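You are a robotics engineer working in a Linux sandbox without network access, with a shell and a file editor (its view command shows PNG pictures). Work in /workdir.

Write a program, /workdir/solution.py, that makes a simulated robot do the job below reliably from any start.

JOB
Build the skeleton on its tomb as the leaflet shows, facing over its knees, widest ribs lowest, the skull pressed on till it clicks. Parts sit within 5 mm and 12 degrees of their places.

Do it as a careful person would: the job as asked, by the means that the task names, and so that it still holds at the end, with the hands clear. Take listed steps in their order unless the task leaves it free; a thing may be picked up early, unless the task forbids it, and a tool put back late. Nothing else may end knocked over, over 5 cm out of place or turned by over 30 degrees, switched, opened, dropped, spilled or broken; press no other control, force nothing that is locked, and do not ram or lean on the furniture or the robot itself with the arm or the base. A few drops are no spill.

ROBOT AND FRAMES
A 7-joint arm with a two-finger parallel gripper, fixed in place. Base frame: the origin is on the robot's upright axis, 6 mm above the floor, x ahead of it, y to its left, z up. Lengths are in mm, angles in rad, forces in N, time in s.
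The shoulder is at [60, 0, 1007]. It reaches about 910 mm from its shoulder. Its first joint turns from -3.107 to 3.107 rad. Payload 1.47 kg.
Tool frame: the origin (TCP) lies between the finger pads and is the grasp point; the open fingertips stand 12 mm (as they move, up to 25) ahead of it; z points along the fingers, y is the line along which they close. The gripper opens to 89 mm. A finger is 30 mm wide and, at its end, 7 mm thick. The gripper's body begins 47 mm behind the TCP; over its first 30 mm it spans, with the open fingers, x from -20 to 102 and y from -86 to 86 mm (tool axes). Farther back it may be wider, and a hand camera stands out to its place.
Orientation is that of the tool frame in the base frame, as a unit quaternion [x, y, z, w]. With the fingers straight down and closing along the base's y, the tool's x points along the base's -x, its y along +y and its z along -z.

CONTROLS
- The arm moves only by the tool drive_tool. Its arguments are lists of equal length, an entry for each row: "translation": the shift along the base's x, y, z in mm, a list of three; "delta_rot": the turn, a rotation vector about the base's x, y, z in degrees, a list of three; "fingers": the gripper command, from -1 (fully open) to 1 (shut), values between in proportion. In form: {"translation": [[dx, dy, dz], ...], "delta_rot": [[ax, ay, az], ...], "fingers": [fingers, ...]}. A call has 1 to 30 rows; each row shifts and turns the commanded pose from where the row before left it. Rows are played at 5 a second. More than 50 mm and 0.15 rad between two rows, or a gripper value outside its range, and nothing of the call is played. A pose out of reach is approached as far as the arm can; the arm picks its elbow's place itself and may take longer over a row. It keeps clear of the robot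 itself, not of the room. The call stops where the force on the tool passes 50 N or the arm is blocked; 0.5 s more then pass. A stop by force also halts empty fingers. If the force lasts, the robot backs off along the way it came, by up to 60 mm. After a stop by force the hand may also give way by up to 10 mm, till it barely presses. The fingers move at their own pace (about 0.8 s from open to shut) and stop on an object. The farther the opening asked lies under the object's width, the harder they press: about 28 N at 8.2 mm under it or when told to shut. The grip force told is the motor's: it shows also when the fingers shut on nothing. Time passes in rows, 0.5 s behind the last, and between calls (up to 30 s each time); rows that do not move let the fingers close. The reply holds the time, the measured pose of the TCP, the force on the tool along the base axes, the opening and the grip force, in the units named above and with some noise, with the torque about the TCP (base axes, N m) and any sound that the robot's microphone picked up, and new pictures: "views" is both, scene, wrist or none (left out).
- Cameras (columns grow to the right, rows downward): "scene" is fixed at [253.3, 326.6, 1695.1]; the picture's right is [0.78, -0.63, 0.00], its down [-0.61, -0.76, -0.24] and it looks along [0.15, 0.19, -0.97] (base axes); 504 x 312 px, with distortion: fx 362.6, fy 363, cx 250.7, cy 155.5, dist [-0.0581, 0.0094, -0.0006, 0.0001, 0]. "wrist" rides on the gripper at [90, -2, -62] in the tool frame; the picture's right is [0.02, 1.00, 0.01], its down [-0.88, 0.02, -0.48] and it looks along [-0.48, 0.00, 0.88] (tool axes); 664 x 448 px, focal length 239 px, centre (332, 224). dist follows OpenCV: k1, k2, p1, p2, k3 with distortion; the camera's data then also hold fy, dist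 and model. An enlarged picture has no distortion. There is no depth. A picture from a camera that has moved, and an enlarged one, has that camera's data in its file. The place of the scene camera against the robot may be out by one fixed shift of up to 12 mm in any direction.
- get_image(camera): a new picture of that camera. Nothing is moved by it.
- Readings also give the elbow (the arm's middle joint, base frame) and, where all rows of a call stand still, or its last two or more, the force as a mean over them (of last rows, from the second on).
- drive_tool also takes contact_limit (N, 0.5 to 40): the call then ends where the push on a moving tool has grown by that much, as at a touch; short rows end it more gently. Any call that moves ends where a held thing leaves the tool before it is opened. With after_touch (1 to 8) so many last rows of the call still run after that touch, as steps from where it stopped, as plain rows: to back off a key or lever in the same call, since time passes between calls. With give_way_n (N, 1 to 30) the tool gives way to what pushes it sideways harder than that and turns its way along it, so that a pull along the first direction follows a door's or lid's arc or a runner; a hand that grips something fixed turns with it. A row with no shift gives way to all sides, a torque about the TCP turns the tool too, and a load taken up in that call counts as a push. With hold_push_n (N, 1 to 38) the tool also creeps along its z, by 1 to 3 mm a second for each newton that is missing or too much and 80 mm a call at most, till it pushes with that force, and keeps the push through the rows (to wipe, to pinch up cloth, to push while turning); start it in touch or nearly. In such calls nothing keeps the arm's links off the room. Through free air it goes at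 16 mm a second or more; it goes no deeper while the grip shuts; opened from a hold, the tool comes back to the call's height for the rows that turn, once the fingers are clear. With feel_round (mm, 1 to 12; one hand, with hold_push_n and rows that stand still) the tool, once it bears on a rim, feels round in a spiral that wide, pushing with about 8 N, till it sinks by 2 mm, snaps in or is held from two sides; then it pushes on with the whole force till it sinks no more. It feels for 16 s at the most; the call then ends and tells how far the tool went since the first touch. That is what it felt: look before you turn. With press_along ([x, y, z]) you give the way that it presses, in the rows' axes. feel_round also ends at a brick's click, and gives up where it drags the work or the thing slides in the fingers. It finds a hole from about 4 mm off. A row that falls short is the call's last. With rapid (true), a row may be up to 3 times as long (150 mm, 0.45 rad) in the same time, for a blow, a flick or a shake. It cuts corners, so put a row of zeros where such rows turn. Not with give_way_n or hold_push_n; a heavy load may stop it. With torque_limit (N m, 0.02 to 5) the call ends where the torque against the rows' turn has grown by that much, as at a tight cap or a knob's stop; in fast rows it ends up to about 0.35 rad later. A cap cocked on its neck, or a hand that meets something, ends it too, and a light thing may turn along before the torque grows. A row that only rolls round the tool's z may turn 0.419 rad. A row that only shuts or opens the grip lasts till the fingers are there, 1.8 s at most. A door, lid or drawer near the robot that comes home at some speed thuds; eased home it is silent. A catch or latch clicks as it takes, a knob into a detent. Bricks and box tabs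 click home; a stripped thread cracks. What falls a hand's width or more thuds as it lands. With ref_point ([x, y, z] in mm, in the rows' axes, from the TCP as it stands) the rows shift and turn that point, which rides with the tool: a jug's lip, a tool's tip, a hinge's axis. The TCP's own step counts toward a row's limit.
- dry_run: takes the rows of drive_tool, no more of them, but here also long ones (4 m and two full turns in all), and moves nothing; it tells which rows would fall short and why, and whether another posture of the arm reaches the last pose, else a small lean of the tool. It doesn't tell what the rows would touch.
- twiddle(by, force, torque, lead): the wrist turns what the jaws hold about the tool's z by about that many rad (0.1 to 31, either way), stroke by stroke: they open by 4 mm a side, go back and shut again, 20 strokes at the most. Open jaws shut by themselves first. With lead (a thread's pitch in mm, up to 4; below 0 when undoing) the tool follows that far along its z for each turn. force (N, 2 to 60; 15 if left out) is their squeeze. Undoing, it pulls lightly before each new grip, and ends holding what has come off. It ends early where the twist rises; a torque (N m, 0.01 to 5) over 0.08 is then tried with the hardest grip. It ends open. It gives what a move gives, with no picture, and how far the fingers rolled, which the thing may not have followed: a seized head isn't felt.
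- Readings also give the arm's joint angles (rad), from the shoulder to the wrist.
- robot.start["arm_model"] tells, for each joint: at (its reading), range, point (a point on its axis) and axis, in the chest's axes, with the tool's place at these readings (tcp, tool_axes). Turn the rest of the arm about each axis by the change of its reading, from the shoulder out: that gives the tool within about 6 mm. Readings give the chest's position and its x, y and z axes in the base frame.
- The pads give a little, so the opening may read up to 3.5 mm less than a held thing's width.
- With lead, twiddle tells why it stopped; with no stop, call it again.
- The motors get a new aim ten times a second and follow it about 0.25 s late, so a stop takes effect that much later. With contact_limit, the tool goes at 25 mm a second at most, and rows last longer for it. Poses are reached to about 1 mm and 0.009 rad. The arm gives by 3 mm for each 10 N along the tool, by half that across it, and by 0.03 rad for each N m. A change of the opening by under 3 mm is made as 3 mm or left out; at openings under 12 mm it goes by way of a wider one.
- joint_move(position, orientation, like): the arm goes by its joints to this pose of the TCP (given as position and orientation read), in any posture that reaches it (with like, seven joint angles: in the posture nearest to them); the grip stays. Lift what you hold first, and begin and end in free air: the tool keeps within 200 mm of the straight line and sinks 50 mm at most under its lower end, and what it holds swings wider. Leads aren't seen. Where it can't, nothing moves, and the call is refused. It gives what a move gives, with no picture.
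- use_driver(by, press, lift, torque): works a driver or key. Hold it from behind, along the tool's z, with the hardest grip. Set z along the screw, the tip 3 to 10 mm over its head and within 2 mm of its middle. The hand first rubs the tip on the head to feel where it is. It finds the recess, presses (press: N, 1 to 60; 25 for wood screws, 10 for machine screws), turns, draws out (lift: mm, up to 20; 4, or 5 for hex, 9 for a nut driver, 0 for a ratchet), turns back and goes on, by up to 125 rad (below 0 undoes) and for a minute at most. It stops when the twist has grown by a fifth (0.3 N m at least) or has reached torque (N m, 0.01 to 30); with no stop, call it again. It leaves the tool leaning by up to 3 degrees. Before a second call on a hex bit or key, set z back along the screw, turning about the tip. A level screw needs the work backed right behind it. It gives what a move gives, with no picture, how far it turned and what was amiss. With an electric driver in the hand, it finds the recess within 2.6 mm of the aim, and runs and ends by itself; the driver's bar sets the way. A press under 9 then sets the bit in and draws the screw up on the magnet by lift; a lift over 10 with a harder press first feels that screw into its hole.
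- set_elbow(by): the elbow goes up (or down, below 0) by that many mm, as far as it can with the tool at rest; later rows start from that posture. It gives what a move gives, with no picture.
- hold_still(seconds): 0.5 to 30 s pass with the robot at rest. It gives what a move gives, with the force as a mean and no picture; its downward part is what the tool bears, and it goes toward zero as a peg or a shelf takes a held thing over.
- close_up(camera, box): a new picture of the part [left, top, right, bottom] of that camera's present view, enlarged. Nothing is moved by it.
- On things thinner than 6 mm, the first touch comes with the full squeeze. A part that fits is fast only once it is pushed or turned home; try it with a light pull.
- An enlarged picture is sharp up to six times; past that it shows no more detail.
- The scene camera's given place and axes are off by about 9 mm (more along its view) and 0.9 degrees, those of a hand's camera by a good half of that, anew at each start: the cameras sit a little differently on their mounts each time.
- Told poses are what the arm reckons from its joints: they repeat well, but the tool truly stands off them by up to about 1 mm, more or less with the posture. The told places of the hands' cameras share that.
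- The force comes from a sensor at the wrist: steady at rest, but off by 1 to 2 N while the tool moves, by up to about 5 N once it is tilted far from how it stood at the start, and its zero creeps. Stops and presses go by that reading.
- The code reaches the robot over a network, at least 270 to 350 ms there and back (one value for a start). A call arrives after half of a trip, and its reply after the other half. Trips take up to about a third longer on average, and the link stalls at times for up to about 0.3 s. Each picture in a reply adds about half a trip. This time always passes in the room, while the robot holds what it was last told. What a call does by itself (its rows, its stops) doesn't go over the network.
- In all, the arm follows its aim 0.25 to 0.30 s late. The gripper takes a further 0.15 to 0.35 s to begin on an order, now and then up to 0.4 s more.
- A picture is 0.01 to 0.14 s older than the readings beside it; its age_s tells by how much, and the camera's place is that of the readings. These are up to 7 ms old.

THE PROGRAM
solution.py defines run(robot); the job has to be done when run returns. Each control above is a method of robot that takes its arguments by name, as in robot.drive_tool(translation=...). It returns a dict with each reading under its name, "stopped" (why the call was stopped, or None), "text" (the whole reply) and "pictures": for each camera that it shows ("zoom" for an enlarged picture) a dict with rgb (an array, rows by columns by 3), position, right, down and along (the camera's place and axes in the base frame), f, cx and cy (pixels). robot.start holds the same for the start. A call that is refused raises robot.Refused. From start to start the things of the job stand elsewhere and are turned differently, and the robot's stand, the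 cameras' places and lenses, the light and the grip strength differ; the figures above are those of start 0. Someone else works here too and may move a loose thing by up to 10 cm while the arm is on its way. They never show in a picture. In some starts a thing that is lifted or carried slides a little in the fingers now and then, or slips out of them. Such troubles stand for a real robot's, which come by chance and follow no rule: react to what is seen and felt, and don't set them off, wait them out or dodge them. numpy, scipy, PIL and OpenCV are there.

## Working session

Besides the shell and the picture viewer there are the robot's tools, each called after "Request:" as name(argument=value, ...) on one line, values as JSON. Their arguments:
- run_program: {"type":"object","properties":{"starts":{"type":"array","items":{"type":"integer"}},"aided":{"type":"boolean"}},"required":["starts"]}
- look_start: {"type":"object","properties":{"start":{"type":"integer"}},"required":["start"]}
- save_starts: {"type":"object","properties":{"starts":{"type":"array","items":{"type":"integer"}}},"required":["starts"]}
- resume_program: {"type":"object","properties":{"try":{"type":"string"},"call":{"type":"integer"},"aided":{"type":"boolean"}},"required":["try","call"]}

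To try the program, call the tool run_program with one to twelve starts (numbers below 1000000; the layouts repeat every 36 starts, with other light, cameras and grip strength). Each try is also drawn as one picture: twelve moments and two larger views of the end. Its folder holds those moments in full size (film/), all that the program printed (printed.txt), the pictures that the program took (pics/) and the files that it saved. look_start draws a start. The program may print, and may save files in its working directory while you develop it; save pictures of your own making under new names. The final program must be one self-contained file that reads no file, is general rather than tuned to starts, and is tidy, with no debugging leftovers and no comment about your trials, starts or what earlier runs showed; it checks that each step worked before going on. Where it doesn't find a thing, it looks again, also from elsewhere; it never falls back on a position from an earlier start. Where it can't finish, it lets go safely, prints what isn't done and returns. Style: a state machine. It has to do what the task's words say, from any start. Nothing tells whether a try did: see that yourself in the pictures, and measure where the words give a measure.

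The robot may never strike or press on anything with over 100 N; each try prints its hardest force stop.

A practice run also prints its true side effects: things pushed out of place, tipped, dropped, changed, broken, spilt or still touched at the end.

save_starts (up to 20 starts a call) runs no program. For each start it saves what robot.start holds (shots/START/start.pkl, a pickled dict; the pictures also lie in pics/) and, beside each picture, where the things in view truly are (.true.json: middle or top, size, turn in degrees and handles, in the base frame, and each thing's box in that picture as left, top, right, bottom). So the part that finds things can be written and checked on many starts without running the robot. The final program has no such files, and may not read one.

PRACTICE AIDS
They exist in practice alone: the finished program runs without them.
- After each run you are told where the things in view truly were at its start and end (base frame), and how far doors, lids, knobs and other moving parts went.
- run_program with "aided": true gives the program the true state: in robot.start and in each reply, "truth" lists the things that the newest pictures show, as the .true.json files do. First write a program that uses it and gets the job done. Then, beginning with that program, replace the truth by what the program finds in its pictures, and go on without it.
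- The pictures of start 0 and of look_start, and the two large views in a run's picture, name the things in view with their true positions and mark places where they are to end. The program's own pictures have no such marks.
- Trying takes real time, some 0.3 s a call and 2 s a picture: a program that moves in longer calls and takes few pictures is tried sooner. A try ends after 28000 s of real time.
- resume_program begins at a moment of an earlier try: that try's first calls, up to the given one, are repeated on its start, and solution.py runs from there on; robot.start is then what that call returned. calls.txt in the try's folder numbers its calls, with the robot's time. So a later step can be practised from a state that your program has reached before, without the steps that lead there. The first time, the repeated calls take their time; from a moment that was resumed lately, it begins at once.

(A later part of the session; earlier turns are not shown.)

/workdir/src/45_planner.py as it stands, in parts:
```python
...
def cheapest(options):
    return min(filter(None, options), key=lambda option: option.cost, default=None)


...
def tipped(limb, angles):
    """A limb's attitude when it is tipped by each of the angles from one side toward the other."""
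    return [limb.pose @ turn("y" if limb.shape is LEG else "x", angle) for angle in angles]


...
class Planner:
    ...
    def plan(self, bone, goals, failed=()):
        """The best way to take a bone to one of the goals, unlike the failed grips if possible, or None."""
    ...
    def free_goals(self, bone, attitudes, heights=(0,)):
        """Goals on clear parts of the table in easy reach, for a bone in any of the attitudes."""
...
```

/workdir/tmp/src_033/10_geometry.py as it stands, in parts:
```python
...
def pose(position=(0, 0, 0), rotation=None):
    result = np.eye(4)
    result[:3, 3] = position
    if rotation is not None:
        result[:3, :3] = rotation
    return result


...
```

```bash
cd /workdir && cat src/45_planner.py
```

```text
# ---------------------------------------------------------------- planning

HOVER = 55.0        # the hand waits this far from a grip
AIM_HEIGHT = 12.0   # a bone is lined up this far over the post or socket
PLAY = 11.0         # the fingers open this much wider than a bone
LOOKOUT = 390.0     # the camera's height over the table when it looks round
EASY_REACH = 665.0  # the post must not be farther from the shoulder
STEEPEST = 62.0     # the most that the hand leans
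DOWN = turn("x", 180)


@dataclass(eq=False)
class Grip:
    """The tool's pose in a bone's frame, the width between the pads and the middle of the
    hold in the tool's frame."""
    tool: np.ndarray
    width: float
    middle: np.ndarray
    cost: float

    @property
    def opening(self):
        return min(self.width + PLAY, Arm.WIDEST)


@dataclass(eq=False)
class Goal:
    """Where a bone is to go, for a step of the leaflet or for the meantime. It slides so far down the post
    or into a socket."""
    pose: np.ndarray
    step: int = None
    slide: float = 0.0
    cost: float = 0.0

    @property
    def retreat(self):
        return max(self.slide + AIM_HEIGHT, HOVER)


@dataclass
class Plan:
    bone: Body
    grip: Grip
    goal: Goal
    pick_swivel: float
    place_swivel: float
    aside: float
    cost: float


def cheapest(options):
    return min(filter(None, options), key=lambda option: option.cost, default=None)


def raised(tool, height):
    return shift(z=height) @ tool


def drawn_back(tool, length):
    return tool @ shift(z=-length)


def lifted_off(tool):
    return [drawn_back(raised(tool, 5), share * HOVER) for share in (0, 0.25, 0.5, 1)]


def aiming(tool, goal, aside):
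    """The tool over its place, and so far aside that the camera sees past the bone."""
    return pose((goal.slide + AIM_HEIGHT) * UP - aside * unit(tool[:3, 0] * (1, 1, 0))) @ tool


def grips(bone, table):
    """The ways to take a bone from above as it lies, with the fingertips as deep as its seat and the table let them."""
    skin, upward = bone.shape.skin() * bone.scale, bone.pose[2, :3]
    for (point, line, cost, most), side, angle in itertools.product(bone.shape.holds, (1, -1), range(0, 360, 5)):
        across = side * unit(np.array(line, float))
        if abs(across @ upward) < 0.14:
            across = unit(across - (across @ upward) * upward)
        sideways = unit(np.cross(UP if abs(across[2]) < 0.9 else Y, across))
        axes = np.c_[sideways, across, np.cross(sideways, across)]
        held = pose(np.array(point) * bone.scale, axes) @ turn("y", angle)
        lying = shift(z=-table) @ bone.pose @ held
        if lean_of(lying @ DOWN) > STEEPEST or abs(lying[2, 1]) > 0.45:
            continue
        x, y, z = apply(inv(held), skin).T
        on_line = max(np.ptp(y[np.hypot(x, z) < 4.0]), THINNEST * bone.scale)
        floors = np.array([lying[2], held[2] if lean_of(held @ DOWN) <= STEEPEST and point[2] > 0 else lying[2]])
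        unseen = 3 * (1 - held[:3, :3] @ unit(np.array([0.76, 0, -0.65])) @ bone.shape.best_seen_from)
        for along in (0, -5, 5, -9, 9) + (-12, 12) * bone.shape.pegged:
            room = floors[:, 3] - along * floors[:, 0] - np.abs(floors[:, :2]) @ (15.5, (on_line + PLAY) / 2 + 8)
            deepest = min(most, ((room - 1.3) / -floors[:, 2]).min())
            for depth in np.arange(deepest, 1.8 if bone.shape.pegged else 3.0, -3.0):
                covered = y[(np.abs(x + along) < 15.5) & (z < depth + 0.5) & (z > depth - 41)]
                width = max(np.ptp(covered), THINNEST * bone.scale)
                if width < min(on_line + 2.5, Arm.WIDEST - 4):
                    middle = np.array([along, 0, tip_reach(width) - depth])
                    yield Grip(held @ shift(y=(covered.min() + covered.max()) / 2) @ pose(-middle), width, middle,
                               cost + unseen + 4 / (15.5 - abs(along)) + 6 / depth)


def tipped(limb, angles):
    """A limb's attitude when it is tipped by each of the angles from one side toward the other."""
    return [limb.pose @ turn("y" if limb.shape is LEG else "x", angle) for angle in angles]


def better_attitudes(bone):
    """The attitudes to put a bone down in: a limb on its side, another bone as it lies or more upright."""
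    if bone.shape.pegged:
        flat = "xy".index(bone.shape.tumbles_about)
        return [attitude for attitude in tipped(bone, (0, 90, -90)) if abs(attitude[2, flat]) > 0.95] or [bone.pose]
    axis = unit(np.cross(bone.pose[:3, 2], UP)) if lean_of(bone.pose) < 160 else bone.pose[:3, 0]
    return [turn_about(bone.position, angle * axis) @ bone.pose
            for angle in np.unique(np.minimum((0, 56, 90, 120), round(lean_of(bone.pose))))]


class Planner:
    """Finds grips, postures and ways that keep clear of the scene, less the given bodies."""

    def __init__(self, arm, scene, *without, reserved=np.zeros((0, 3))):
        self.model, self.scene, self.mount = arm.model, scene, arm.mount
        self.body = body_boxes(arm.mount[:3, 3])
        self.known = np.r_[scene.points(*without, clutter=False), reserved]
        self.everything = cKDTree(np.r_[self.known, scene.clutter])

    def gaps(self, points, tool, opening):
        """How far the pads, and how far the rest of the hand, are from the points and the table."""
        local, fingers = apply(inv(tool), points), finger_boxes(opening)
        pads, links, body = (min(gap_to_boxes(local, boxes), lowest_corner(tool, boxes) - self.scene.table)
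                             for boxes in (fingers[::5], np.delete(fingers, (0, 5), 0), self.body))
        return pads, min(links, body - 2.5)

    def gap_to(self, points):
        """How far the points are from everything."""
        return self.everything.query(points, distance_upper_bound=100)[0].min()

    def tightness(self, tool, opening):
        """What it costs to have the hand at a pose: endless if it touches something known."""
        pads, rest = self.gaps(self.known, tool, opening)
        if min(pads, rest) < 1.1:
            return np.inf
        rough = self.gaps(self.scene.clutter, tool, opening)[1]
        return 0.12 * max(8 - rest, 0) + 0.3 * max(8 - rough, 0)

    def forearm_gap(self, joints):
        points = self.model.forward(joints)[1]
        spine = np.r_[np.linspace(points[3], points[5], 10), np.linspace(points[5], points[6], 3)[:2]]
        return self.gap_to(spine) - 60

    def posture(self, *tools):
        """The cost of passing through the poses and the least swivel of the elbow for it. A wrist
        that is about straight is the last resort."""
        for bend, swivel in itertools.product((0.42, -1.2), (0.0, 0.7, -0.7, 1.1, -1.1, 1.35, -1.35, 1.5, -1.5)):
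            rolls = []
            for tool in tools:
                joints = self.model.solve(tool, swivel, 0.3)
                if joints is None or joints[5] < bend or self.forearm_gap(joints) < 10:
                    break
                rolls.append(joints[6])
            if len(rolls) == len(tools) and np.ptp(rolls) < 1.0:
                return 0.8 * abs(swivel) + 3 * (bend < 0), swivel
        return np.inf, None

    def taking(self, bone, grip):
        """The cost of a pick, and the swivel for it."""
        tool = bone.pose @ grip.tool
        hover = drawn_back(tool, HOVER)
        cost = worst(self.tightness(between(tool, hover, share), grip.opening) for share in (0, 0.25, 0.5, 1))
        if cost == np.inf or self.gaps(bone.skin(), tool, grip.width)[1] < 1:
            return np.inf, None
        if any(min(self.gaps(bone.skin(), between(tool, hover, share), grip.opening)) < 1 for share in (0.2, 0.4, 0.7)):
            return np.inf, None
        strain, swivel = self.posture(tool, hover)
        return cost + strain, swivel

    def placing(self, bone, grip, goal):
        """The cost of putting a bone at a goal, the swivel for it and how far aside to aim from."""
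        tool = goal.pose @ grip.tool
        tools = [raised(tool, height) for height in np.arange(0, goal.slide + AIM_HEIGHT + 12, 12)]
        tools += [drawn_back(tool, share * goal.retreat) for share in (0.3, 1.0)]
        cost = worst(self.tightness(passed, grip.opening - 4) for passed in tools)
        eye, skin = apply(grip.tool, self.mount[:3, 3]), bone.shape.skin() * bone.scale
        shadow = eye + (skin - eye) * (skin[:, 2].min() - AIM_HEIGHT - eye[2]) / np.minimum(skin[:, 2:] - eye[2], -1)
        for aside in (np.clip((shadow @ unit(eye * (1, 1, 0))).max() + 14, 15, 50), 0.0) if cost < np.inf else ():
            aim = aiming(tool, goal, aside)
            load = apply(aim @ inv(grip.tool), skin[::3])
            if self.tightness(aim, grip.width) < np.inf and (not aside or self.gap_to(load) > 6):
                strain, swivel = self.posture(tool, aim, tools[-1])
                if strain < np.inf:
                    blind = bone.shape.pegged and self.hidden(goal.pose[:3, 3], apply(aim, self.mount[:3, 3]), 4)
                    return cost + strain + (aside == 0) + 3 * blind, swivel, aside
        return np.inf, None, None

    def plan(self, bone, goals, failed=()):
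        """The best way to take a bone to one of the goals, unlike the failed grips if possible, or None."""
        options, table = [], self.scene.table
        for grip in grips(bone, table):
            cost = grip.cost + lean_of(bone.pose @ grip.tool @ DOWN) ** 2 / 4000
            cost += 2 * sum(norm(rotation_between(grip.tool, other.tool)) < 15 for other in failed)
            fingers = finger_boxes(grip.opening - 4)
            for goal in goals:
                tool = goal.pose @ grip.tool
                if lean_of(tool @ DOWN) <= STEEPEST and lowest_corner(tool, fingers) > table:
                    options.append((cost + goal.cost + lean_of(tool @ DOWN) ** 2 / 4000, grip, goal))
        best, picks, rivals = None, {}, 0
        for cost, grip, goal in sorted(options, key=lambda option: option[0]):
            if best and (cost > best.cost - 0.2 or rivals > 400):
                break
            if grip not in picks:
                picks[grip] = self.taking(bone, grip)
            cost += picks[grip][0]
            if cost < (best.cost if best else np.inf):
                rivals += best is not None
                more, swivel, aside = self.placing(bone, grip, goal)
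                if cost + more < (best.cost if best else np.inf):
                    best = Plan(bone, grip, goal, picks[grip][1], swivel, aside, cost + more)
        return best

    def free_goals(self, bone, attitudes, heights=(0,)):
        """Goals on clear parts of the table in easy reach, for a bone in any of the attitudes."""
        scene, chart = self.scene, self.scene.chart
        free = np.minimum(chart.distances(np.r_[self.everything.data, scene.leg_room()]), scene.inland + 10)
        merit = np.minimum(free, 100) - 0.15 * np.abs(self.model.reach(chart.grid) - 500)
        merit -= 0.03 * norm(chart.grid - bone.middle, axis=2)
        goals = []
        for rank in range(2):
            spot = chart.peak(merit)
            merit[norm(chart.grid - spot, axis=2) < 60] = -np.inf
            for attitude, yaw, height in itertools.product(attitudes, range(-135, 181, 45), heights):
                goals.append(Goal(resting(bone, turn("z", yaw) @ attitude, spot + height * UP),
                                  cost=lean_of(attitude) / 10 + rank + abs(yaw) / 300 + height / 4))
        return goals

    def holder_goals(self, bone):
        """Goals for a limb in those sockets of the holder where it has room."""
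        holder, skin = self.scene.holder, bone.shape.skin()
        places = [holder.pose @ standing(mouth * bone.scale, yaw)
                  for mouth in HOLDER_SOCKETS for yaw in range(0, 360, 90)]
        above_peg = skin[(skin[:, 2] > 3) | (norm(skin, axis=1) > 20)] * bone.scale
        return [Goal(place, slide=PEG_LENGTH * bone.scale) for place in places
                if bone.shape.pegged and self.gap_to(apply(raised(place, 3), above_peg)) > 4]

    def plan_aside(self, bone, final_goals, failed):
        """A plan to put a bone on the table or a limb into the holder, if possible so that it can go on
        from there. Failing that, a limb is laid on its other side."""
        holder_goals, plans = self.holder_goals(bone), []
        goals = holder_goals + self.free_goals(bone, better_attitudes(bone), (0,) if bone.shape.pegged else (0, 5, 13))
        while len(plans) < 12 and (plan := self.plan(bone, goals, failed)):
            righted = lean_of(plan.goal.pose) < lean_of(bone.pose) - 20 and not bone.shape.pegged
            if righted or self.plan(bone.at(plan.goal.pose), final_goals + ([] if plan.goal.slide else holder_goals)):
                return plan
            plans.append(plan)
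            goals.remove(plan.goal)
        turned_over = self.free_goals(bone, tipped(bone, (120, -120))) if bone.shape.pegged else []
        return self.plan(bone, turned_over, failed) or cheapest(plan for plan in plans if not plan.goal.slide)

    def tomb_move(self):
        """The least move that brings the tomb in easy reach with room for its legs: the tool at
        the post before and after."""
        scene, tomb = self.scene, self.scene.tomb
        post = tomb.point(POST)
        farthest = max(EASY_REACH - 10, self.model.reach(post) - 38)
        foot = tomb.skin()[TOMB.skin()[:, 2] < 1]
        bulk = np.vstack([foot] + [scene.built(step).skin() for step in scene.placed])[::2]
        room, all_things, fixed = scene.leg_room()[::3], flat_tree(self.everything.data), flat_tree(scene.fixtures())
        margin = min(6, flat_gap(all_things, bulk))
        moves = itertools.product(range(-90, 91, 10), range(-90, 91, 10), range(-81, 82, 9))
        for x, y, yaw in sorted(moves, key=lambda move: (np.hypot(*move[:2]) / 45) ** 4 + (move[2] / 30) ** 4):
            way = np.array([x, y, 0])
            motions = [standing(post + share * way, share * yaw) @ pose(-post) for share in (1, 0.7, 0.4)]
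            if (self.model.reach(post + way) > farthest or flat_gap(fixed, apply(motions[0], room)) < 12
                    or scene.edge_distance(apply(motions[0], bulk)).min() < 5
                    or any(flat_gap(all_things, apply(motion, bulk)) < margin for motion in motions)):
                continue
            for side in (0, 180, 90, 270):
                tool = hand_pose(post - 20 * UP, yaw_of(tomb.pose) + side)
                tools = (tool, motions[0] @ tool, raised(tool, HOVER), raised(motions[0] @ tool, HOVER))
                if self.posture(*tools)[0] == 0 and worst(self.tightness(passed, 30) for passed in tools) < 0.5:
                    return tools[:2]
        return None

    def way_out(self):
        """A chart of how hard it is to bring a bone from each cell into the open and in easy reach."""
        scene, chart = self.scene, self.scene.chart
        things = self.everything.data
        free = np.minimum.reduce([chart.distances(things[things[:, 2] > scene.table + 25]),
                                  2.5 * chart.distances(things) + 8, scene.inland])
        effort = 3 * np.maximum(90 - free, 0) + 0.6 * np.maximum(np.abs(self.model.reach(chart.grid) - 500) - 50, 0)
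        toll = chart.grain * (0.2 + (20 / np.maximum(free, 4)) ** 2)
        for rank in (1, 2) * 50:
            neighbours = ndimage.minimum_filter(effort, footprint=ndimage.generate_binary_structure(2, rank))
            effort = np.minimum(effort, neighbours + toll)
        return effort

    def touches(self, bone, on_top, dice):
        """Poses of the shut fingers on top of a bone or low behind it, and the ways in which they can move it."""
        skin, ways = bone.skin(), np.c_[circle(24), np.zeros(24)]
        around = flat_tree(skin).query_ball_point(skin[:, :2], 5)
        tops = skin[[point[2] > skin[near, 2].max() - 0.5 for point, near in zip(skin, around)]]
        for _ in range(4000):
            tilt, roll = dice.choice((0, 0, 20, -20, 40, -40, 60, -60), 2)
            attitude, way = hand_pose((0, 0, 0), dice.uniform(0, 360), tilt) @ turn("x", roll), dice.choice(ways)
            slope, behind = attitude[2, :2], skin[np.argmin(skin @ way)]
            lowest = np.where(np.abs(slope) > 0.01, -np.sign(slope), dice.uniform(-0.7, 0.7, 2)) * (14, 6)
            point = dice.choice(tops) if on_top else np.r_[(behind - 18 * way)[:2], skin[:, 2].min() + 4]
            tool = pose(point) @ attitude @ pose(-np.r_[lowest, tip_reach(0)])
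            if (lean_of(tool @ DOWN) <= STEEPEST and self.can_stroke(tool)
                    and all(min(self.gaps(skin, passed, 0)) > 1 for passed in lifted_off(tool))):
                yield tool, ways if on_top else [way]

    def can_stroke(self, *tools):
        """Whether the shut fingers can pass through the poses and be lifted off the last."""
        return (worst(self.tightness(passed, 0) for passed in [tools[-1]] + lifted_off(tools[-1])) < 1
                and self.posture(*tools, lifted_off(tools[0])[-1])[0] < np.inf)

    def nudge(self, bone, on_top, dice):
        """A stroke of the shut fingers that drags or pushes a bone toward the open: its first and last pose, or None."""
        effort, skin, strokes = self.way_out(), bone.skin()[::5], []
        for start, ways in itertools.islice(self.touches(bone, on_top, dice), 30 if on_top else 200):
            for way in ways:
                moves = np.arange(0, 121, 6)[:, None] * way
                efforts = [pick(effort, self.scene.chart.cells(skin + move)).mean() for move in moves]
                for count, move in enumerate(moves, 0 if on_top else -2):
                    end = pose(move) @ start
                    if (count > 0 and efforts[count] > min(efforts[:count]) + 5) or self.tightness(end, 0) >= 1:
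                        break
                    if count > 1:
                        strokes.append((efforts[count] + count + lean_of(start @ DOWN) / 5, start, end))
        strokes.sort(key=lambda stroke: stroke[0])
        return next((stroke[1:] for stroke in strokes if self.can_stroke(*stroke[1:])), None)

    def clearance(self, tool, opening, load):
        """How far the hand and its load (points in the tool's frame) are from everything."""
        gap = min(self.gaps(self.everything.data, tool, opening))
        if len(load):
            points = apply(tool, load)
            gap = min(gap, self.everything.query(points, distance_upper_bound=30)[0].min(),
                      points[:, 2].min() - self.scene.table)
        return gap

    def ramp(self, tool, other, solve, level, opening, load):
        """A way from a pose to a level: up and perhaps somewhat off it or, with a load, toward the other
        pose and then down. Gives its poses, the joints at the last of them and how clear it is."""
        rise, outward = level - tool[2, 3], heading(self.model.bearing(tool[:3, 3]))
        ways = [[tool, pose(max(rise, 0) * UP + length * outward) @ tool]
                for length in (0, -40, 40, -80, 100, -140, -200)]
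        if len(load) and rise < -30:
            sides = [pose(length * heading(bearing_of((other - tool)[:3, 3]) + off)) @ tool
                     for length in (60, 100, 140) for off in (0, 35, -35)]
            ways = [[tool, side, raised(side, rise)] for side in sides
                    if min(self.clearance(raised(side, share * rise), opening, load) for share in (1, 0.7, 0.4)) > 15]
        for way in ways:
            joints = [solve(corner) for corner in way[1:]]
            if all(angles is not None for angles in joints):
                passed = [between(one, next_one, share) for one, next_one in zip(way, way[1:])
                          for share in np.linspace(0, 1, int(distance(one, next_one) / 15) + 2)[1:]]
                return way, joints[-1], min(self.clearance(place, opening, load) for place in passed)
        return None

    def across(self, start, end, steps, straight):
        """The poses at the steps of the joints, with the TCP on a straight line if that is asked for and in reach."""
        tools = [start] + [self.model.forward(step)[0] for step in steps[1:-1]] + [end]
        line = [pose(point, tool[:3, :3]) for point, tool in zip(np.linspace(start, end, len(steps))[:, :3, 3], tools)]
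        return line if straight and all(self.model.follow(*pair) is not None for pair in zip(line, steps)) else tools

    def route(self, start, joints, end, swivel, opening, load):
        """The lowest clear way from pose to pose, so that a bone has not far to fall. Gives the poses
        up to the level, those across with their joints, and those from the level on."""
        best, floor = None, min(start[2, 3], end[2, 3])
        lowest = floor if len(load) else max(floor, self.scene.table + 150)
        for level in np.arange(lowest, max(lowest, self.scene.table + 420) + 1, 25):
            up = self.ramp(start, end, lambda tool: self.model.follow(tool, joints), level, opening, load)
            down = self.ramp(end, start, lambda tool: self.model.solve(tool, swivel), level, opening, load)
            if up and down:
                count = int((np.abs(down[1] - up[1]) * (30, 30, 15, 20, 12, 15, 8)).max()) + 2
                steps = np.linspace(up[1], down[1], count)
                tools = self.across(up[0][-1], down[0][-1], steps, len(load) > 0)
                gap = min(up[2] + 14, down[2] + 14, *(self.forearm_gap(step) + 5 for step in steps),
                          *(self.clearance(tool, opening, load) for tool in tools))
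                if best is None or gap > best[0]:
                    best = gap, up[0], tools, steps, down[0][::-1]
                if gap > 15:
                    break
        if best is None:
            raise Setback("the arm has no way there")
        return best[1:]

    def hidden(self, point, eye, radius):
        """Whether something stands between the eye and a thing of that radius at a point."""
        sight = point + unit(eye - point) * np.arange(2.3 * radius, min(norm(eye - point), 300), radius / 2.5)[:, None]
        return self.everything.query(sight, distance_upper_bound=radius)[0].min() < radius

    def in_view(self, point, tool):
        x, y, z = apply(inv(tool @ self.mount), point)
        return abs(x) < 0.9 * z and -0.65 * z < y < 0.2 * z

    def lookout(self, point, eyes):
        """A high pose from which the camera sees a point, from another side than the given eyes did, or None."""
        sides = [UP] + [unit(heading(angle) + slope * UP) for slope in (2.2, 1.15) for angle in range(0, 360, 30)]

        def cost(side):
            alike = sum(np.exp(6 * (side @ unit(eye - point) - 1)) for eye in eyes)
            return 2 * alike - side[2] + 1.5 * sum(self.hidden(point, point + LOOKOUT * side, size) for size in (8, 25))

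        for side in sorted(sides, key=cost):
            eye = point + side * (self.scene.table + LOOKOUT - point[2]) / side[2]
            for twist, tilt in itertools.product((0, 70, -70, 125, -125), (30, 10, 50)):
                tool = hand_pose((0, 0, 0), self.model.bearing(eye) + twist, tilt)
                tool[:3, 3] = eye - apply(tool, self.mount[:3, 3])
                if (self.in_view(point, tool) and self.clearance(tool, Arm.WIDEST, ()) > 20
                        and self.model.solve(tool, leeway=0.3) is not None):
                    return tool
        return None
```

```bash
cd /workdir && python3 - <<'E'
import re
p='src/45_planner.py'
s=open(p).read()
old='''        turned_over = self.free_goals(bone, tipped(bone, (120, -120))) if bone.shape.pegged else []
        return self.plan(bone, turned_over, failed) or cheapest(plan for plan in plans if not plan.goal.slide)
'''
new='''        for angle in (120, 105) if bone.shape.pegged else ():
            if plan := self.plan(bone, self.free_goals(bone, tipped(bone, (angle, -angle))), failed):
                return plan
        return cheapest(plan for plan in plans if not plan.goal.slide)
'''
assert old in s
s=s.replace(old,new)
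s=s.replace('''"""A stroke of the shut fingers that drags or pushes a bone toward the open: its first and last pose, or None."""''','''"""A stroke of the shut fingers that drags or pushes a bone into the open: its first and last pose."""''')
open(p,'w').write(s)
E
awk 'length>120{print FILENAME": "FNR}' src/*.py; cat dev/dbg.py dev/drop.py; cat dev/p1.py; cat dev/pa.sh; cat lg.sh
```

```text
# ======== debug hooks
import pickle as _pk, time as _tm
np.set_printoptions(precision=1,suppress=True,linewidth=200)
_LOG=open('log.txt','w');_N=[0];_T=[0.];_S=[''];_C=[0]
def _p(*a): print(*a,file=_LOG,flush=True)
def _draw(view,b,others):
    im=view.rgb[:,:,::-1].copy()
    s=outline(b,view,None if others is None else view.depths(others))
    if len(s.pixels):
        o,t=find_edges(view,s,6);ok=(t*(np.abs(o)<(0.7+0.2*view.f/s.depth)[:,None])).max(1)
        for p,g in zip(s.pixels,ok): cv2.circle(im,tuple(np.round(p*8).astype(int)),7,(0,200,0) if g>.5 else (0,0,255),-1,cv2.LINE_AA,3)
    return im
_fit=fit
def fit(body,views,spread,reach,others=None,axes=np.eye(3),pivot=None):
    import sys
    r=_fit(body,views,spread,reach,others,axes,pivot);who=sys._getframe(1).f_code.co_name
    if who not in('recognise','find_box'):
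        nm=getattr(body.shape,'name','tomb' if body.shape is TOMB else 'holder');_N[0]+=1
        _p(f'   fit#{_N[0]} {who} {nm} {r.score:.2f} d',np.round((r.position-body.position)@axes,2),'r',rotation_between(body.pose,r.pose)@axes,f's {r.scale:.4f}' if spread[6] else '')
        cv2.imwrite(f'f{_N[0]:03d}.jpg',np.hstack([cv2.resize(_draw(v,r,others),(664,448)) for v in views[:3]]))
        _pk.dump(dict(who=who,name=nm,pose=body.pose,scale=body.scale,out=r.pose,score=r.score,spread=spread,reach=reach,others=None if others is None else others.astype(np.float32),axes=axes,pivot=pivot,
            views=[dict(jpg=cv2.imencode('.jpg',v.rgb,[1,97])[1],f=v.f,cx=v.centre[0]+.5,cy=v.centre[1]+.5,camera=v.camera,tool=v.tool,opening=v.opening) for v in views]),open(f'f{_N[0]:03d}.pkl','wb'))
    return r
_idf=Surveyor.identify
def _identify(self,spot,fallen):
    b=_idf(self,spot,fallen);_p('   spot',spot,b.shape.name,f'{b.score:.2f}',b.position,f'yaw {yaw_of(b.pose):.0f} lean {lean_of(b.pose):.0f}');return b
Surveyor.identify=_identify
def _wrap(name):
    f=getattr(Builder,name)
    def g(self):
        _p(f'[{_T[0]:.0f}s c{_C[0]}] {name.upper()} step {self.step}');t=_tm.process_time()
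        try: r=f(self)
        except Exception as e: _p('  !!',repr(e));raise
        finally:
            if _tm.process_time()-t>4: _p(f'   cpu {_tm.process_time()-t:.1f}')
        if name=='choose' and r is State.APPROACH:
            p=self.plan;_p(f'   plan {p.bone.shape.name} w {p.grip.width:.1f} mid',p.grip.middle,f'lean {lean_of(p.bone.pose@p.grip.tool@DOWN):.0f}/{lean_of(p.goal.pose@p.grip.tool@DOWN):.0f} sw {p.pick_swivel}/{p.place_swivel} aside {p.aside:.0f} to {p.goal.step} cost {p.cost:.2f} x',p.grip.tool[:3,0])
        return r
    setattr(Builder,name,g)
for _s in State:
    if _s is not State.DONE: _wrap(_s.name.lower())
_drv=Arm.drive
def _drive(self,*t,**k):
    ok=_drv(self,*t,**k)
    if not ok or not t or any(o in k for o in('contact_limit','hold_push_n')):
        _p('   drive',ok,'err',(self.tool-(t[-1] if t else self.aim))[:3,3],'F',self.force,f'op {self.opening}')
    return ok
Arm.drive=_drive
class _Spy:
    def __init__(s,r): s._r=r;s.start=r.start;s.Refused=r.Refused
    def __getattr__(s,n):
        f=getattr(s._r,n)
        def g(**k):
            r=f(**k);_C[0]+=1;_T[0]=r.get('time',_T[0])
            if r['stopped'] and "row's line" not in r['stopped']: _p('   STOP',r['stopped'])
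            for key in r:
                if key not in('stopped','text','time','position','orientation','force','mean force','wrist_torque','opening','gripper_force','joint angles','elbow','chest position','chest axes','pictures','truth','taken') and 'joints allow' not in key and 'of its own' not in key: _p(f'   KEY c{_C[0]}',key,':',r[key])
            return r
        return g
_lr=Surveyor.look_round
def _look_round(self):
    V=_lr(self);_pk.dump(dict(views=[dict(jpg=cv2.imencode('.png',v.rgb)[1],f=v.f,cx=v.centre[0]+.5,cy=v.centre[1]+.5,camera=v.camera,tool=v.tool,opening=v.opening) for v in V]),open(f'round{self.rounds}.pkl','wb'));return V
Surveyor.look_round=_look_round
_run=run
def run(robot):
    try: _run(_Spy(robot))
    finally: _p(f'END {_T[0]:.0f}s calls {_C[0]} cpu {_tm.process_time():.0f}')
_trv=Arm.travel
def _travel(self,target,*a,**k):
    j0=self.joints.copy();p0=self.tool[:3,3].copy()
    try: _trv(self,target,*a,**k)
    finally:
        with np.printoptions(precision=2):
            _p('     travel',p0.round(),'->',target[:3,3].round(),f'lean {lean_of(target@DOWN):.0f}',a,'want',self.model.solve(target,*a[:1]),'got',self.joints,f'c{_C[0]}')
Arm.travel=_travel
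_ch=Builder.choose
def _choose(self):
    S=self.scene;b=lambda x:(getattr(x.shape,'name',''),x.pose,x.scale)
    _pk.dump(dict(middle=S.middle,tomb=b(S.tomb),holder=b(S.holder),loose=[b(x) for x in S.loose],placed=S.placed,clutter=S.clutter.astype(np.float32),chart=S.chart.middle,inland=S.inland.astype(np.float32),home=self.skull_home),open(f's{_C[0]:04d}.pkl','wb'))
    return _ch(self)
Builder.choose=_choose


# ======== practice only: open the fingers on the way, to exercise the recovery
_rng=np.random.default_rng(0);_left=[None];_todo=[]
_SETS=[[1,6,9],[0,8,10],[1,9,11],[0,8,11]]
_carry=Builder.carry
def _carry2(self):
    if self.step in _todo and self.plan.goal.step is not None:
        _todo.remove(self.step);_left[0]=int(_rng.integers(3,12 if self.step<2 else 22))
    try: return _carry(self)
    finally:
        if _left[0] is not None: _todo.append(self.step+1)
        _left[0]=None
Builder.carry=_carry2
_lu=Builder.lined_up;_once=[3,7]
def _lined(self,within):
    ok=_lu(self,within)
    if ok and within>2 and self.step in _once and self.plan.goal.step is not None: _once.remove(self.step);_left[0]=2
    return ok
Builder.lined_up=_lined
class _Dropper:
    def __init__(s,r): s._r=r;s.start=r.start;s.Refused=r.Refused
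    def __getattr__(s,n): return getattr(s._r,n)
    def drive_tool(s,**k):
        n=len(k['fingers'])
        if _left[0] is None: return s._r.drive_tool(**k)
        if _left[0]>n: _left[0]-=n;return s._r.drive_tool(**k)
        m=_left[0];_left[0]=None
        r=s._r.drive_tool(**{a:b[:m] if isinstance(b,list) else b for a,b in k.items()});z=[[0,0,0]]*12
        r=s._r.drive_tool(translation=z,delta_rot=z,fingers=[max(-1,1-2*(r['opening']+16)/88.9)]*6+[1]*6)
        r['stopped']=f'INJECTED left the tool at {r["position"]}';return r
_run2=run
def run(robot):
    global _rng
    seed=int(abs(robot.start['position'][0])*10);_rng=np.random.default_rng(seed);_todo.extend(_SETS[seed%len(_SETS)]);_p('drops',_todo)
    _run2(_Dropper(robot))
# offline planning on the true layouts
from lib import *
N={'pelvis':PELVIS,'vertebra':VERTEBRA,'wide rib ring':WIDE_RIBS,'middle rib ring':MIDDLE_RIBS,'narrow rib ring':NARROW_RIBS,'shoulder bone':SHOULDERS,'skull':SKULL}
class R: Refused=KeyError
def make(s):
    r=R();r.start=pickle.load(open(f'/workdir/shots/{s}/start.pkl','rb'));B=Builder(r);S=B.scene;TT=truth(s);T={t['name']:t for t in TT}
    if 'stone tomb' not in T: return None
    t=T['stone tomb'];z=t['foot_top_z'][0];k=t['size'][2]/179;S.middle[2]=z
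    S.tomb=Body(TOMB,standing([*t['centre'][:2],z],t['yaw']),k)
    def body(kind,t,zz):
        sk=kind.skin()*k;c=(sk.min(0)+sk.max(0))/2*[1,1,0]
        return Body(kind,standing([*t['centre'][:2],zz],t['yaw'])@pose(-c),k)
    S.loose=[body(N[t['name']],t,z) for t in TT if t['name'] in N]
    legs=[body(LEG,t,z+70*k) for t in TT if t['name']=='skeleton leg']
    if len(legs)<2: return None
    P=legs[0].pose.copy();P[:3,3]=(legs[0].position+legs[1].position)/2
    S.holder=Body(HOLDER,P@shift(0,44*k-2,-70*k),k)
    S.loose+=[Body(kd,S.holder.pose@pose(np.array(p)*k)@(turn('x',3.3) if kd is LEG else turn('y',3.3)),k) for kd,p in zip((LEG,LEG,ARM,ARM),HOLDER_SOCKETS)]
    S.chart=Chart(S.middle,520,4.);P=S.points();S.inland=ndimage.distance_transform_edt(ndimage.binary_dilation(S.chart.hull(P),iterations=8))*4
    return B
def restore(run,call):
    r=R();r.start=pickle.load(open(f'/workdir/shots/{int(run.split("start")[1])%36%24}/start.pkl','rb'));B=Builder(r);S=B.scene;d=pickle.load(open(f'/workdir/runs/{run}/s{call:04d}.pkl','rb'))
    S.middle=d['middle'];S.tomb=Body(TOMB,*d['tomb'][1:]);S.holder=Body(HOLDER,*d['holder'][1:]);S.loose=[Body(KINDS[x[0]],*x[1:]) for x in d['loose']]
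    S.placed,S.clutter,S.inland,S.chart,B.skull_home=d['placed'],d['clutter'],d['inland'],Chart(d['chart'],520,4.),d['home'];return B
if __name__=='__main__':
  for s in map(int,sys.argv[1:]):
    B=make(s)
    if not B: print(s,'incomplete');continue
    S=B.scene;out=[];t0=time.time()
    out.append(f'r{B.arm.model.reach(S.tomb.point(POST)):.0f}');B.surveyor.survey=lambda:0;first=B.survey();B.skull_home=True
    while B.step<12 and len(out)<20:
        st=B.step
        try:
            r=first if first is State.MOVE_TOMB else B.choose();first=None
            if r is State.MOVE_TOMB:
                a,b=Planner(B.arm,S,S.tomb).tomb_move();o=S.tomb.pose;S.tomb.pose=b@inv(a)@o;out.append(f'TOMB({distance(o,S.tomb.pose):.0f},{norm(rotation_between(a,b)):.0f},s{S.scale:.2f})');continue
            if r is State.NUDGE: b=B.candidates()[0];u,v=Planner(B.arm,S,b).nudge(b);b.pose=pose((v-u)[:3,3]*.8)@b.pose;out.append('NUDGE');continue
            if r is not State.APPROACH: out.append(r.name);raise Setback('')
            p=B.plan
            if not p.goal.slide: p.bone.pose=p.goal.pose;out.append('ASIDE:'+p.bone.shape.name[:4]);continue
            S.loose.remove(p.bone);st=p.goal.step
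            out.append(f'{lean_of(p.goal.pose@p.grip.tool@DOWN):.0f}/{tip_reach(p.grip.width)-p.grip.middle[2]:.0f}'+(f'/{p.cost:.0f}' if p.cost>3.5 else '')+('D' if p.goal.cost else '')+('s' if p.pick_swivel or p.place_swivel else ''))
        except Setback as e: out.append('NOWAY' if 'way' in str(e) else str(e))
        S.placed[st]=inv(S.tomb.pose)@S.place(st).pose
    print(s,*out,f'{time.time()-t0:.0f}s',flush=True)
cd /workdir/dev; (timeout 570 python3 p1.py 0 1 2 3 4 5 6 7 8 9 10 11 > ../tmp/a.txt &  timeout 570 python3 p1.py 12 13 14 15 16 17 18 19 20 21 22 23 > ../tmp/b.txt; wait); cat ../tmp/a.txt ../tmp/b.txt
#!/bin/bash
# lg.sh run : digest of a log from the first trouble on
awk '/STOP|!!|thud/{f=1} f' runs/$1/log.txt | grep -E 'STOP|!!|thud|plan |spot|NUDGE|LEAVE|END' | grep -v KEY.*stopped | sed -E 's/ +/ /g; s/ x \[.*//; s/; the commanded.*//' | cut -c1-130
```

```bash
cd /workdir && cat src/50_arm.py src/60_survey.py src/40_scene.py
```

```text
# ---------------------------------------------------------------- the robot's controls

class Setback(Exception):
    """A step did not work out."""


def camera_pose(picture):
    axes = np.array([picture["right"], picture["down"], picture["along"]], float).T
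    return pose(picture["position"], Rotation.from_matrix(axes).as_matrix())


class Arm:
    """Moves the tool through the scene and takes pictures with the hand camera."""

    WIDEST = 88.9

    def __init__(self, robot, scene):
        self.robot, self.scene = robot, scene
        self.model = Kinematics(robot.start)
        self.fingers = -1.0
        self.held = None  # the bone in the fingers, in the tool's frame
        self.clicked = False
        self.note(robot.start)
        self.aim, self.unloaded = self.tool, self.force
        self.lens = robot.start["pictures"]["wrist"]
        self.mount = inv(self.tool) @ camera_pose(self.lens)
        self.correction = np.eye(4)

    def note(self, reply):
        self.tool = pose(reply["position"], Rotation.from_quat(reply["orientation"]).as_matrix())
        self.joints = np.array(reply["joint angles"], float)
        self.opening = float(reply["opening"])
        self.force = np.array(reply.get("mean force", reply["force"]), float)
        self.clicked |= any(sound in str(reply.get("heard")) for sound in ("click", "snap"))
        if "left the tool" in str(reply.get("stopped")):
            self.held = None
        return reply

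    @property
    def push(self):
        """The force on the tool, less what was read when it bore nothing."""
        return self.force - self.unloaded

    def drive(self, *targets, stride=40.0, still=2, **options):
        """Move straight from pose to pose, stride mm in a row. Tells whether it got there."""
        rows, start = [], self.aim
        for target in targets:
            way, twist = target[:3, 3] - self.aim[:3, 3], rotation_between(self.aim, target)
            count = int(np.ceil(max(norm(way) / stride, norm(twist) / 8.0, 1e-3)))
            rows += [np.r_[way, twist] / count] * count
            self.aim = target
        rows = np.array(rows + [np.zeros(6)] * still)
        for batch in np.array_split(rows, -(-len(rows) // 30)):
            reply = self.note(self.robot.drive_tool(
                translation=batch[:, :3].tolist(), delta_rot=batch[:, 3:].tolist(),
                fingers=[self.fingers] * len(batch), **options))
            if reply["stopped"] or any("out of reach" in key for key in reply):
                if "row's line" in (reply["stopped"] or "") and len(targets) == 1:
                    along = unit(self.aim[:3, 3] - start[:3, 3])
                    self.aim = pose(along * (along @ (self.tool - self.aim)[:3, 3])) @ self.aim
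                else:
                    self.aim = self.tool
                return False
        return True

    def settle(self, target):
        """Go to a pose in free air; the moves that follow make up for how far the tool stands off it."""
        self.drive(target, stride=8)
        self.aim = self.tool

    def creep(self, target, stride, limit=7):
        """Go gently toward a pose, on past passing touches. Tells how far the tool stays short of it."""
        way = unit((target - self.tool)[:3, 3])
        for _ in range(5):
            before = self.tool
            if self.drive(target, stride=stride, contact_limit=limit) or way @ (self.tool - before)[:3, 3] < 0.7:
                break
        return way @ (target - self.tool)[:3, 3]

    def ease(self, height):
        """Go up or down a little, giving way to what pushes the tool sideways."""
        sideways = np.clip(0.4 * self.push[:2], -1.5, 1.5)
        return self.drive(shift(*sideways, height) @ self.aim, stride=max(1.3, abs(height) / 2))

    def draw_out(self):
        """Lift a peg out of its socket without taking the socket along, or else go back down."""
        start = self.aim
        for attempt in range(16):
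            sticks = self.push[2] < -2.5
            if self.tool[2, 3] > start[2, 3] + 17 and not sticks:
                return True
            self.ease(-2.5 if sticks else 3 if attempt < 2 else 5)
        self.drive(start, stride=2)
        return False

    def set_opening(self, opening):
        """Ask for an opening; the fingers go there during the next rows."""
        self.fingers = float(np.clip(1 - 2 * opening / self.WIDEST, -1, 1))

    def move_fingers(self, opening):
        self.set_opening(opening)
        self.drive(still=6)

    def move_joints(self, tools, joints):
        """Go by the joints to the last of the poses, in the given posture; failing that, go through the poses."""
        try:
            reply = self.note(self.robot.joint_move(
                position=tools[-1][:3, 3].tolist(), like=joints.tolist(),
                orientation=Rotation.from_matrix(tools[-1][:3, :3]).as_quat().tolist()))
        except self.robot.Refused:
            return self.drive(*tools, still=0)
        self.aim = self.tool if reply["stopped"] else tools[-1]
        return not reply["stopped"]

    def carry_through(self, tools, joints):
        """Go slowly through the poses, then bring the elbow round in steps so small that the tool stays put."""
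        if not self.drive(*tools, stride=20, still=0):
            return False
        postures = np.linspace(self.joints, joints, int(abs(self.joints[2] - joints[2]) / 0.16 + 1.3))
        return all(self.move_joints(tools[-1:], posture) for posture in postures[1:])

    def travel(self, target, swivel=0.0):
        """Go to a pose by a way that is clear, arriving with the given swivel of the elbow."""
        load, stride, sweep = (self.held.skin()[::3], 20, 0.4) if self.held else ((), 35, 1.2)
        swing = self.carry_through if self.held else self.move_joints
        opening = max(self.opening, (1 - self.fingers) * self.WIDEST / 2)
        up, tools, joints, down = Planner(self, self.scene).route(self.aim, self.joints, target, swivel, opening, load)
        parts = np.array_split(np.arange(1, len(tools)), int(np.ptp(joints[:, :6], axis=0).max() / sweep) + 1)
        if not (self.drive(*up[1:], stride=stride, still=0)
                and all(swing(tools[part[0]:part[-1] + 1], joints[part[-1]]) for part in parts)
                and self.drive(*down[1:], stride=stride, still=3)):
            lost = len(load) and not self.held
            raise Setback("the bone has slipped out" if lost else "the hand was stopped on its way")
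        self.aim = self.tool

    def view(self, picture):
        told = camera_pose(picture)
        return View(picture, told @ self.correction, told @ inv(self.mount), self.opening)

    def calibrate(self, pictures, tools):
        mount = np.mean([inv(tool) @ camera_pose(picture) for picture, tool in zip(pictures, tools)], 0)
        self.mount = pose(mount[:3, 3], Rotation.from_matrix(mount[:3, :3]).as_matrix())
        self.correction = camera_correction([self.view(picture) for picture in pictures])

    def look(self, points, margin=10.0):
        """An enlarged picture of the part of the view that holds the points, and a margin in mm."""
        local = apply(inv(self.tool @ self.mount @ self.correction), points)
        depth = np.maximum(local[:, 2:], 20.0)
        size = np.array(self.lens["rgb"].shape[1::-1], float)
        low = np.maximum(self.lens["f"] * ((local[:, :2] - margin) / depth).min(0) + size / 2, 0)
        high = np.minimum(self.lens["f"] * ((local[:, :2] + margin) / depth).max(0) + size / 2, size)
        half = size / 2 * np.clip(((high - low) / size).max(), 1 / 6, 1)
        middle = np.clip((low + high) / 2, half, size - half)
        reply = self.robot.close_up(camera="wrist", box=np.r_[middle - half, middle + half].tolist())
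        return self.view(reply["pictures"]["zoom"])


# ---------------------------------------------------------------- looking round

FOUND = 0.5  # the least score of a thing that counts as seen


class Surveyor:
    """Looks the table over with the hand camera and brings the scene up to date."""

    # Bearing from the table's middle, distance from the shoulder, twist and tilt of the hand.
    ROUND = ((0, 560, 0, 30), (-23, 540, 0, 30), (-15, 400, -80, 10), (3, 420, -120, 0),
             (2, 400, 0, 30), (25, 560, 0, 30), (21, 420, 90, 10), (0, 520, 110, 20))

    def __init__(self, arm, scene):
        self.arm, self.scene = arm, scene
        self.rounds = 0
        self.idle_spots = np.zeros((0, 3))  # where a close look has found no bone

    def survey(self):
        scene = self.scene
        views = self.look_round()
        if scene.tomb is None:
            scene.middle[2] = table_level(views, scene.middle)
        scene.loose = [bone for bone in scene.loose if coverage(bone, views) > 0.5]
        self.find_tomb(views)
        if self.rounds > 1 and scene.step < len(STEPS):
            self.find_in_place(STEPS[scene.step][0])
        self.find_holder(views)
        scene.chart_table(views)
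        for level in (scene.table, scene.table + TOP * scene.scale)[:self.rounds]:
            self.find_bones(views, level, fallen=self.rounds > 1)
        scene.chart_clutter(views)

    def look_round(self):
        """Wide views from all round; each round takes them from somewhat other places."""
        arm, shoulder = self.arm, self.arm.model.shoulder
        middle = arm.model.bearing(self.scene.middle) + (0, 6, -6, 14, -14)[self.rounds % 5]
        arm.set_opening(arm.WIDEST)
        if not self.rounds:
            arm.drive(raised(arm.tool, max(shoulder[2] + 50 - arm.tool[2, 3], 0)))
        pictures, tools = [], []
        for offset, reach, twist, tilt in self.ROUND:
            bearing = np.clip(middle + offset, -98, 98)
            tool = hand_pose(shoulder + reach * heading(bearing) + 35 * UP, bearing + twist, tilt)
            if arm.model.solve(tool) is not None:
                arm.travel(tool)
                pictures.append(arm.robot.get_image(camera="wrist")["pictures"]["wrist"])
                tools.append(arm.tool)
        if not self.rounds:
            arm.calibrate(pictures, tools)
        self.rounds += 1
        return [arm.view(picture) for picture in pictures]

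    def observe(self, points, count, views=(), without=()):
        """Add enlarged views of some points, each from another side, till there are so many."""
        arm, views, middle = self.arm, list(views), (points.min(0) + points.max(0)) / 2
        planner = Planner(arm, self.scene, *without)
        while len(views) < count:
            eye = apply(arm.tool, arm.mount[:3, 3])
            if (views or unit(eye - middle)[2] < 0.88 or eye[2] < middle[2] + 250
                    or not planner.in_view(middle, arm.tool) or planner.hidden(middle, eye, 30)):
                lookout = planner.lookout(middle, [view.eye for view in views])
                if lookout is not None:
                    arm.set_opening(arm.WIDEST)
                    arm.travel(lookout)
            views.append(arm.look(points))
        return views

    def find_again(self, views, known, shape):
        """The pose of the tomb or the holder, taken to be the same way round as it was."""
        box = find_box(shape, views, self.scene.middle, [self.scene.scale], known)
        about = known and abs(wrap(yaw_of(box.pose) - yaw_of(known.pose))) > 90
        return standing((*box.position[:2], self.scene.table), yaw_of(box.pose) + (180 if about else 0))

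    def find_tomb(self, views):
        scene, known = self.scene, self.scene.tomb
        if known:
            tomb = scene.tomb = known.at(self.find_again(views, known, TOMB))
        else:
            tomb = scene.tomb = find_box(TOMB, views, scene.middle, np.arange(0.88, 1.13, 0.04))
        close = self.observe(tomb.skin(), 1 if known else 3, without=(tomb, *scene.placed))
        spread = (3, 3, 0, 0, 0, 2, 0) if known else (3, 3, 3, 0, 0, 2, 0.02)
        scene.tomb = fit(tomb, close, spread, 3.0, scene.points(tomb, clutter=False))
        if scene.tomb.score < FOUND:
            scene.tomb = known
            raise Setback("the tomb is not found")
        scene.middle[2] = scene.tomb.position[2]

    def see_place(self, step, views):
        """The best fit of a step's bone about its place."""
        place, others = self.scene.place(step), self.scene.points(step, clutter=False)
        guesses = [place.at(place.pose @ turn("x", lean) @ turn("z", yaw))
                   for lean in ((0, 4, -4) if place.shape.pegged else (0,)) for yaw in (0, 5, -5)]
        fits = [fit(guess, views, (1, 1, 2, 3, 3, 3, 0), 4.0, others) for guess in guesses]
        return max(fits, key=lambda body: body.score - norm(rotation_between(place.pose, body.pose)) / 120)

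    def find_in_place(self, kind):
        """A bone that has left the fingers may have dropped home. A limb that sits badly is taken anew."""
        scene = self.scene
        for step in scene.open_steps(kind) if kind in scene.missing() else ():
            place = scene.place(step)
            views = self.observe(place.skin(), 3, without=(scene.tomb, *scene.placed))
            seen = self.see_place(step, views)
            if seen.score > FOUND and coverage(seen, views) > 0.6:
                if alike(seen.pose, place.pose, 4.5 if kind.pegged else 6, 11):
                    scene.note_placed(step, seen)
                elif kind.pegged:
                    scene.loose.append(seen)
                return

    def find_holder(self, views):
        scene = self.scene
        holder = scene.holder = Body(HOLDER, self.find_again(views, scene.holder, HOLDER_BLOCK), scene.scale)
        if not {LEG, ARM} & set(scene.missing()):
            return
        close = self.observe(holder.point(box_corners((-50, -100, 0), (50, 100, 120))), 2, without=(holder,))
        for either_way, offset in itertools.product((holder.pose, holder.pose @ turn("z", 180)), HOLDER_SOCKETS):
            mouth = either_way @ pose(offset * scene.scale)
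            guesses = [Body(kind, mouth @ turn("z", yaw), scene.scale)
                       for kind in scene.missing() if kind.pegged for yaw in range(0, 360, 90)]
            if guesses and all(distance(mouth, bone.pose) > 15 for bone in scene.loose):
                limb = max(guesses, key=lambda guess: coverage(guess, close))
                limb = fit(limb, close, (1.5, 1.5, 0.7, 4, 4, 4, 0), 5.0, scene.points(clutter=False))
                if limb.score > FOUND and coverage(limb, close) > 0.6:
                    scene.loose.append(scene.as_gripped(limb))
                    holder.pose = either_way

    def find_bones(self, views, level, fallen):
        scene = self.scene
        chart, promise = scene.promising_spots(views, level)
        promise[(promise < 0.1) | (self.arm.model.reach(chart.grid) > 820)] = 0
        for _ in range(2 * len(scene.missing()) + 3):
            if not scene.missing() or not promise.any():
                return
            spot = chart.peak(promise * np.where(chart.distances(self.idle_spots) < 50, 0.25, 1))
            bone = self.identify(spot, fallen)
            if bone.score > FOUND:
                scene.loose.append(bone)
                promise[chart.distances(bone.skin()) < 14] = 0
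            else:
                promise[chart.distances([spot]) < 30] = 0
                self.idle_spots = np.r_[self.idle_spots, [spot]]

    def identify(self, spot, fallen):
        """The missing bone that is most like what lies at a spot."""
        scene = self.scene
        others = scene.points(clutter=False)
        radius = max(70, *(1.6 * kind.radius for kind in scene.missing())) if fallen else 45
        room = spot + np.c_[circle(8) * radius, np.full(8, 15)]

        def best(kinds, views):
            bones = [recognise(kind, views, spot, scene.scale, tipped, others)
                     for kind in kinds for tipped in {False, fallen}]
            return max(bones, key=lambda bone: bone.score - 0.15 * (bone.shape is VERTEBRA)
                       - 0.06 * (lean_of(bone.pose) > 0.01))

        views = self.observe(room, 3 if fallen else 1)
        bone = best(scene.missing(), views)
        if len(views) == 1 and 0.4 < bone.score < (1.01 if bone.shape is SKULL else 0.7):
            bone = best(scene.missing(), self.observe(room, 3, views))
        return bone


# ---------------------------------------------------------------- what is on the table

LEAFLET_HEIGHT = 290.0


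class Scene:
    """All that is known about the table and the things on it."""

    def __init__(self, middle):
        self.middle = middle
        self.tomb = self.holder = None
        self.loose = []                  # bones on the table or in the holder
        self.placed = {}                 # step number -> the bone's pose in the tomb's frame
        self.clutter = np.zeros((0, 3))  # points on things that are no part of the job
        self.chart = self.inland = self.bare = None

    @property
    def table(self):
        return self.middle[2]

    @property
    def scale(self):
        return self.tomb.scale

    @property
    def step(self):
        """The first step that is not done."""
        return next(step for step in itertools.count() if step not in self.placed)

    def open_steps(self, kind):
        """The steps for which a kind of bone can be used next."""
        steps = [step for step in range(len(STEPS)) if STEPS[step][0] is kind and step not in self.placed]
        return steps if kind.pegged else steps[:1]

    def place(self, step):
        """The bone of a step where it belongs."""
        kind, place = STEPS[step]
        return Body(kind, self.tomb.pose @ pose(place[:3, 3] * self.scale, place[:3, :3]), self.scale)

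    def built(self, step):
        """The bone of a finished step where it was last seen."""
        return self.place(step).at(self.tomb.pose @ self.placed[step])

    def note_placed(self, step, bone):
        self.placed[step] = inv(self.tomb.pose) @ bone.pose

    def missing(self):
        """The kinds of the bones that are still needed and not found."""
        needed = Counter(kind for step, (kind, _) in enumerate(STEPS) if step not in self.placed)
        return list(needed - Counter(bone.shape for bone in self.loose))

    def points(self, *without, clutter=True):
        """Points on everything, except on the given bodies or the bones of the given steps."""
        bodies = [body for body in [self.tomb, self.holder] + self.loose if body and body not in without]
        bodies += [self.built(step) for step in self.placed if step not in without]
        return np.vstack([body.skin() for body in bodies] + [self.clutter if clutter else self.clutter[:0]])

    def leg_room(self):
        """Points on the legs that are still to come."""
        return np.vstack([self.place(step).skin() for step in self.open_steps(LEG)] + [np.zeros((0, 3))])

    def fixtures(self):
        """Points on the things that are not to be moved out of the way."""
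        return self.points(self.tomb, *self.placed, *(bone for bone in self.loose if not self.in_holder(bone)))

    def in_holder(self, bone):
        return bone.shape.pegged and lean_of(bone.pose) < 15 and bone.position[2] > self.table + 0.9 * TOP * self.scale

    def as_gripped(self, bone):
        """A bone as it is to be gripped: a limb in the holder halfway between the sides to which it can lean."""
        if not self.in_holder(bone):
            return bone
        across = bone.pose[:3, "xy".index(bone.shape.tumbles_about)]
        level = np.degrees(np.cross(across, unit(across * (1, 1, 0))))
        return bone.at(turn_about(bone.point((0, 0, -PEG_LENGTH / 2)), level) @ bone.pose)

    def chart_table(self, views):
        """Note where the table is bare and how far each cell is from its edge."""
        self.chart = Chart(self.middle, 520, 4.0)
        layers = [self.chart.lay(view, view.bare) for view in views]
        self.bare = np.nansum(layers, 0) > 0.9
        patches, _ = ndimage.label(ndimage.binary_closing(known_mean(layers) > 0.45))
        top = self.chart.grid[patches == np.bincount(patches[patches > 0]).argmax()]
        self.inland = ndimage.distance_transform_edt(self.chart.hull(top)) * self.chart.grain

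    def chart_clutter(self, views):
        """Find the other things: where the table is not bare, as high as no view sees past them.
        The broad ones are leaflets, which lean away from the robot."""
        chart = self.chart
        top = chart.grid[self.inland > 0]
        far = norm(top[:, :2], axis=1)
        back = unit(top[far < far.min() + 30].mean(0) * (1, 1, 0))
        unknown = ~self.bare & chart.hull(np.r_[top, top + 300 * back])
        unknown &= chart.distances(self.points(clutter=False)) > 9
        patches, _ = ndimage.label(ndimage.binary_opening(unknown, iterations=2))
        heights = np.arange(0, LEAFLET_HEIGHT, 8.0)
        solid = np.zeros(patches.shape + heights.shape, bool)
        for label in np.unique(patches[(self.inland > 12) & (patches > 0)]):
            patch = patches == label
            feet = chart.grid[patch]
            leaflet = ndimage.distance_transform_edt(patch).max() * chart.grain > 85
            stands = np.ones(len(feet), bool)
            for level, height in enumerate(heights if leaflet else heights[heights < 130]):
                if leaflet:
                    stands &= pick(patch, chart.cells(feet - 0.5 * height * back))
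                for view in views:
                    pixels = view.project(feet + 0.7 * height * UP)[0]
                    stands &= (pick(view.bare, pixels) == 0) | ((pixels < 0) | (pixels > view.size)).any(1)
                solid[patch, level] = stands
        solid = solid[::2, ::2]
        row, column, level = np.nonzero(solid & ~ndimage.binary_erosion(solid, border_value=1))
        points = chart.grid[2 * row, 2 * column] + heights[level, None] * UP
        self.clutter = points[norm(points[:, :2], axis=1) < 1000]

    def edge_distance(self, points):
        return pick(self.inland, self.chart.cells(points))

    def promising_spots(self, views, level):
        """A chart of how likely a bone that is not yet known lies on a level: the table or the tops of the boxes."""
        chart = Chart((*self.middle[:2], level), 520, 4.0)
        bone = known_mean([chart.lay_ivory(view, self.points(clutter=False), 10.0) for view in views])
        bone *= chart.distances(self.points(self.tomb, self.holder, *self.placed, clutter=False)) > 6
        bone *= self.inland > 4
        promise = cv2.GaussianBlur(bone, (0, 0), 2.0) - cv2.GaussianBlur(bone, (0, 0), 9.0)
        promise[chart.distances(self.clutter[self.clutter[:, 2] > self.table + 70]) < 50] *= 0.35
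        if level > self.table:
            promise[chart.distances(np.r_[self.tomb.skin(), self.holder.skin()]) > 15] = 0
        return chart, promise
```

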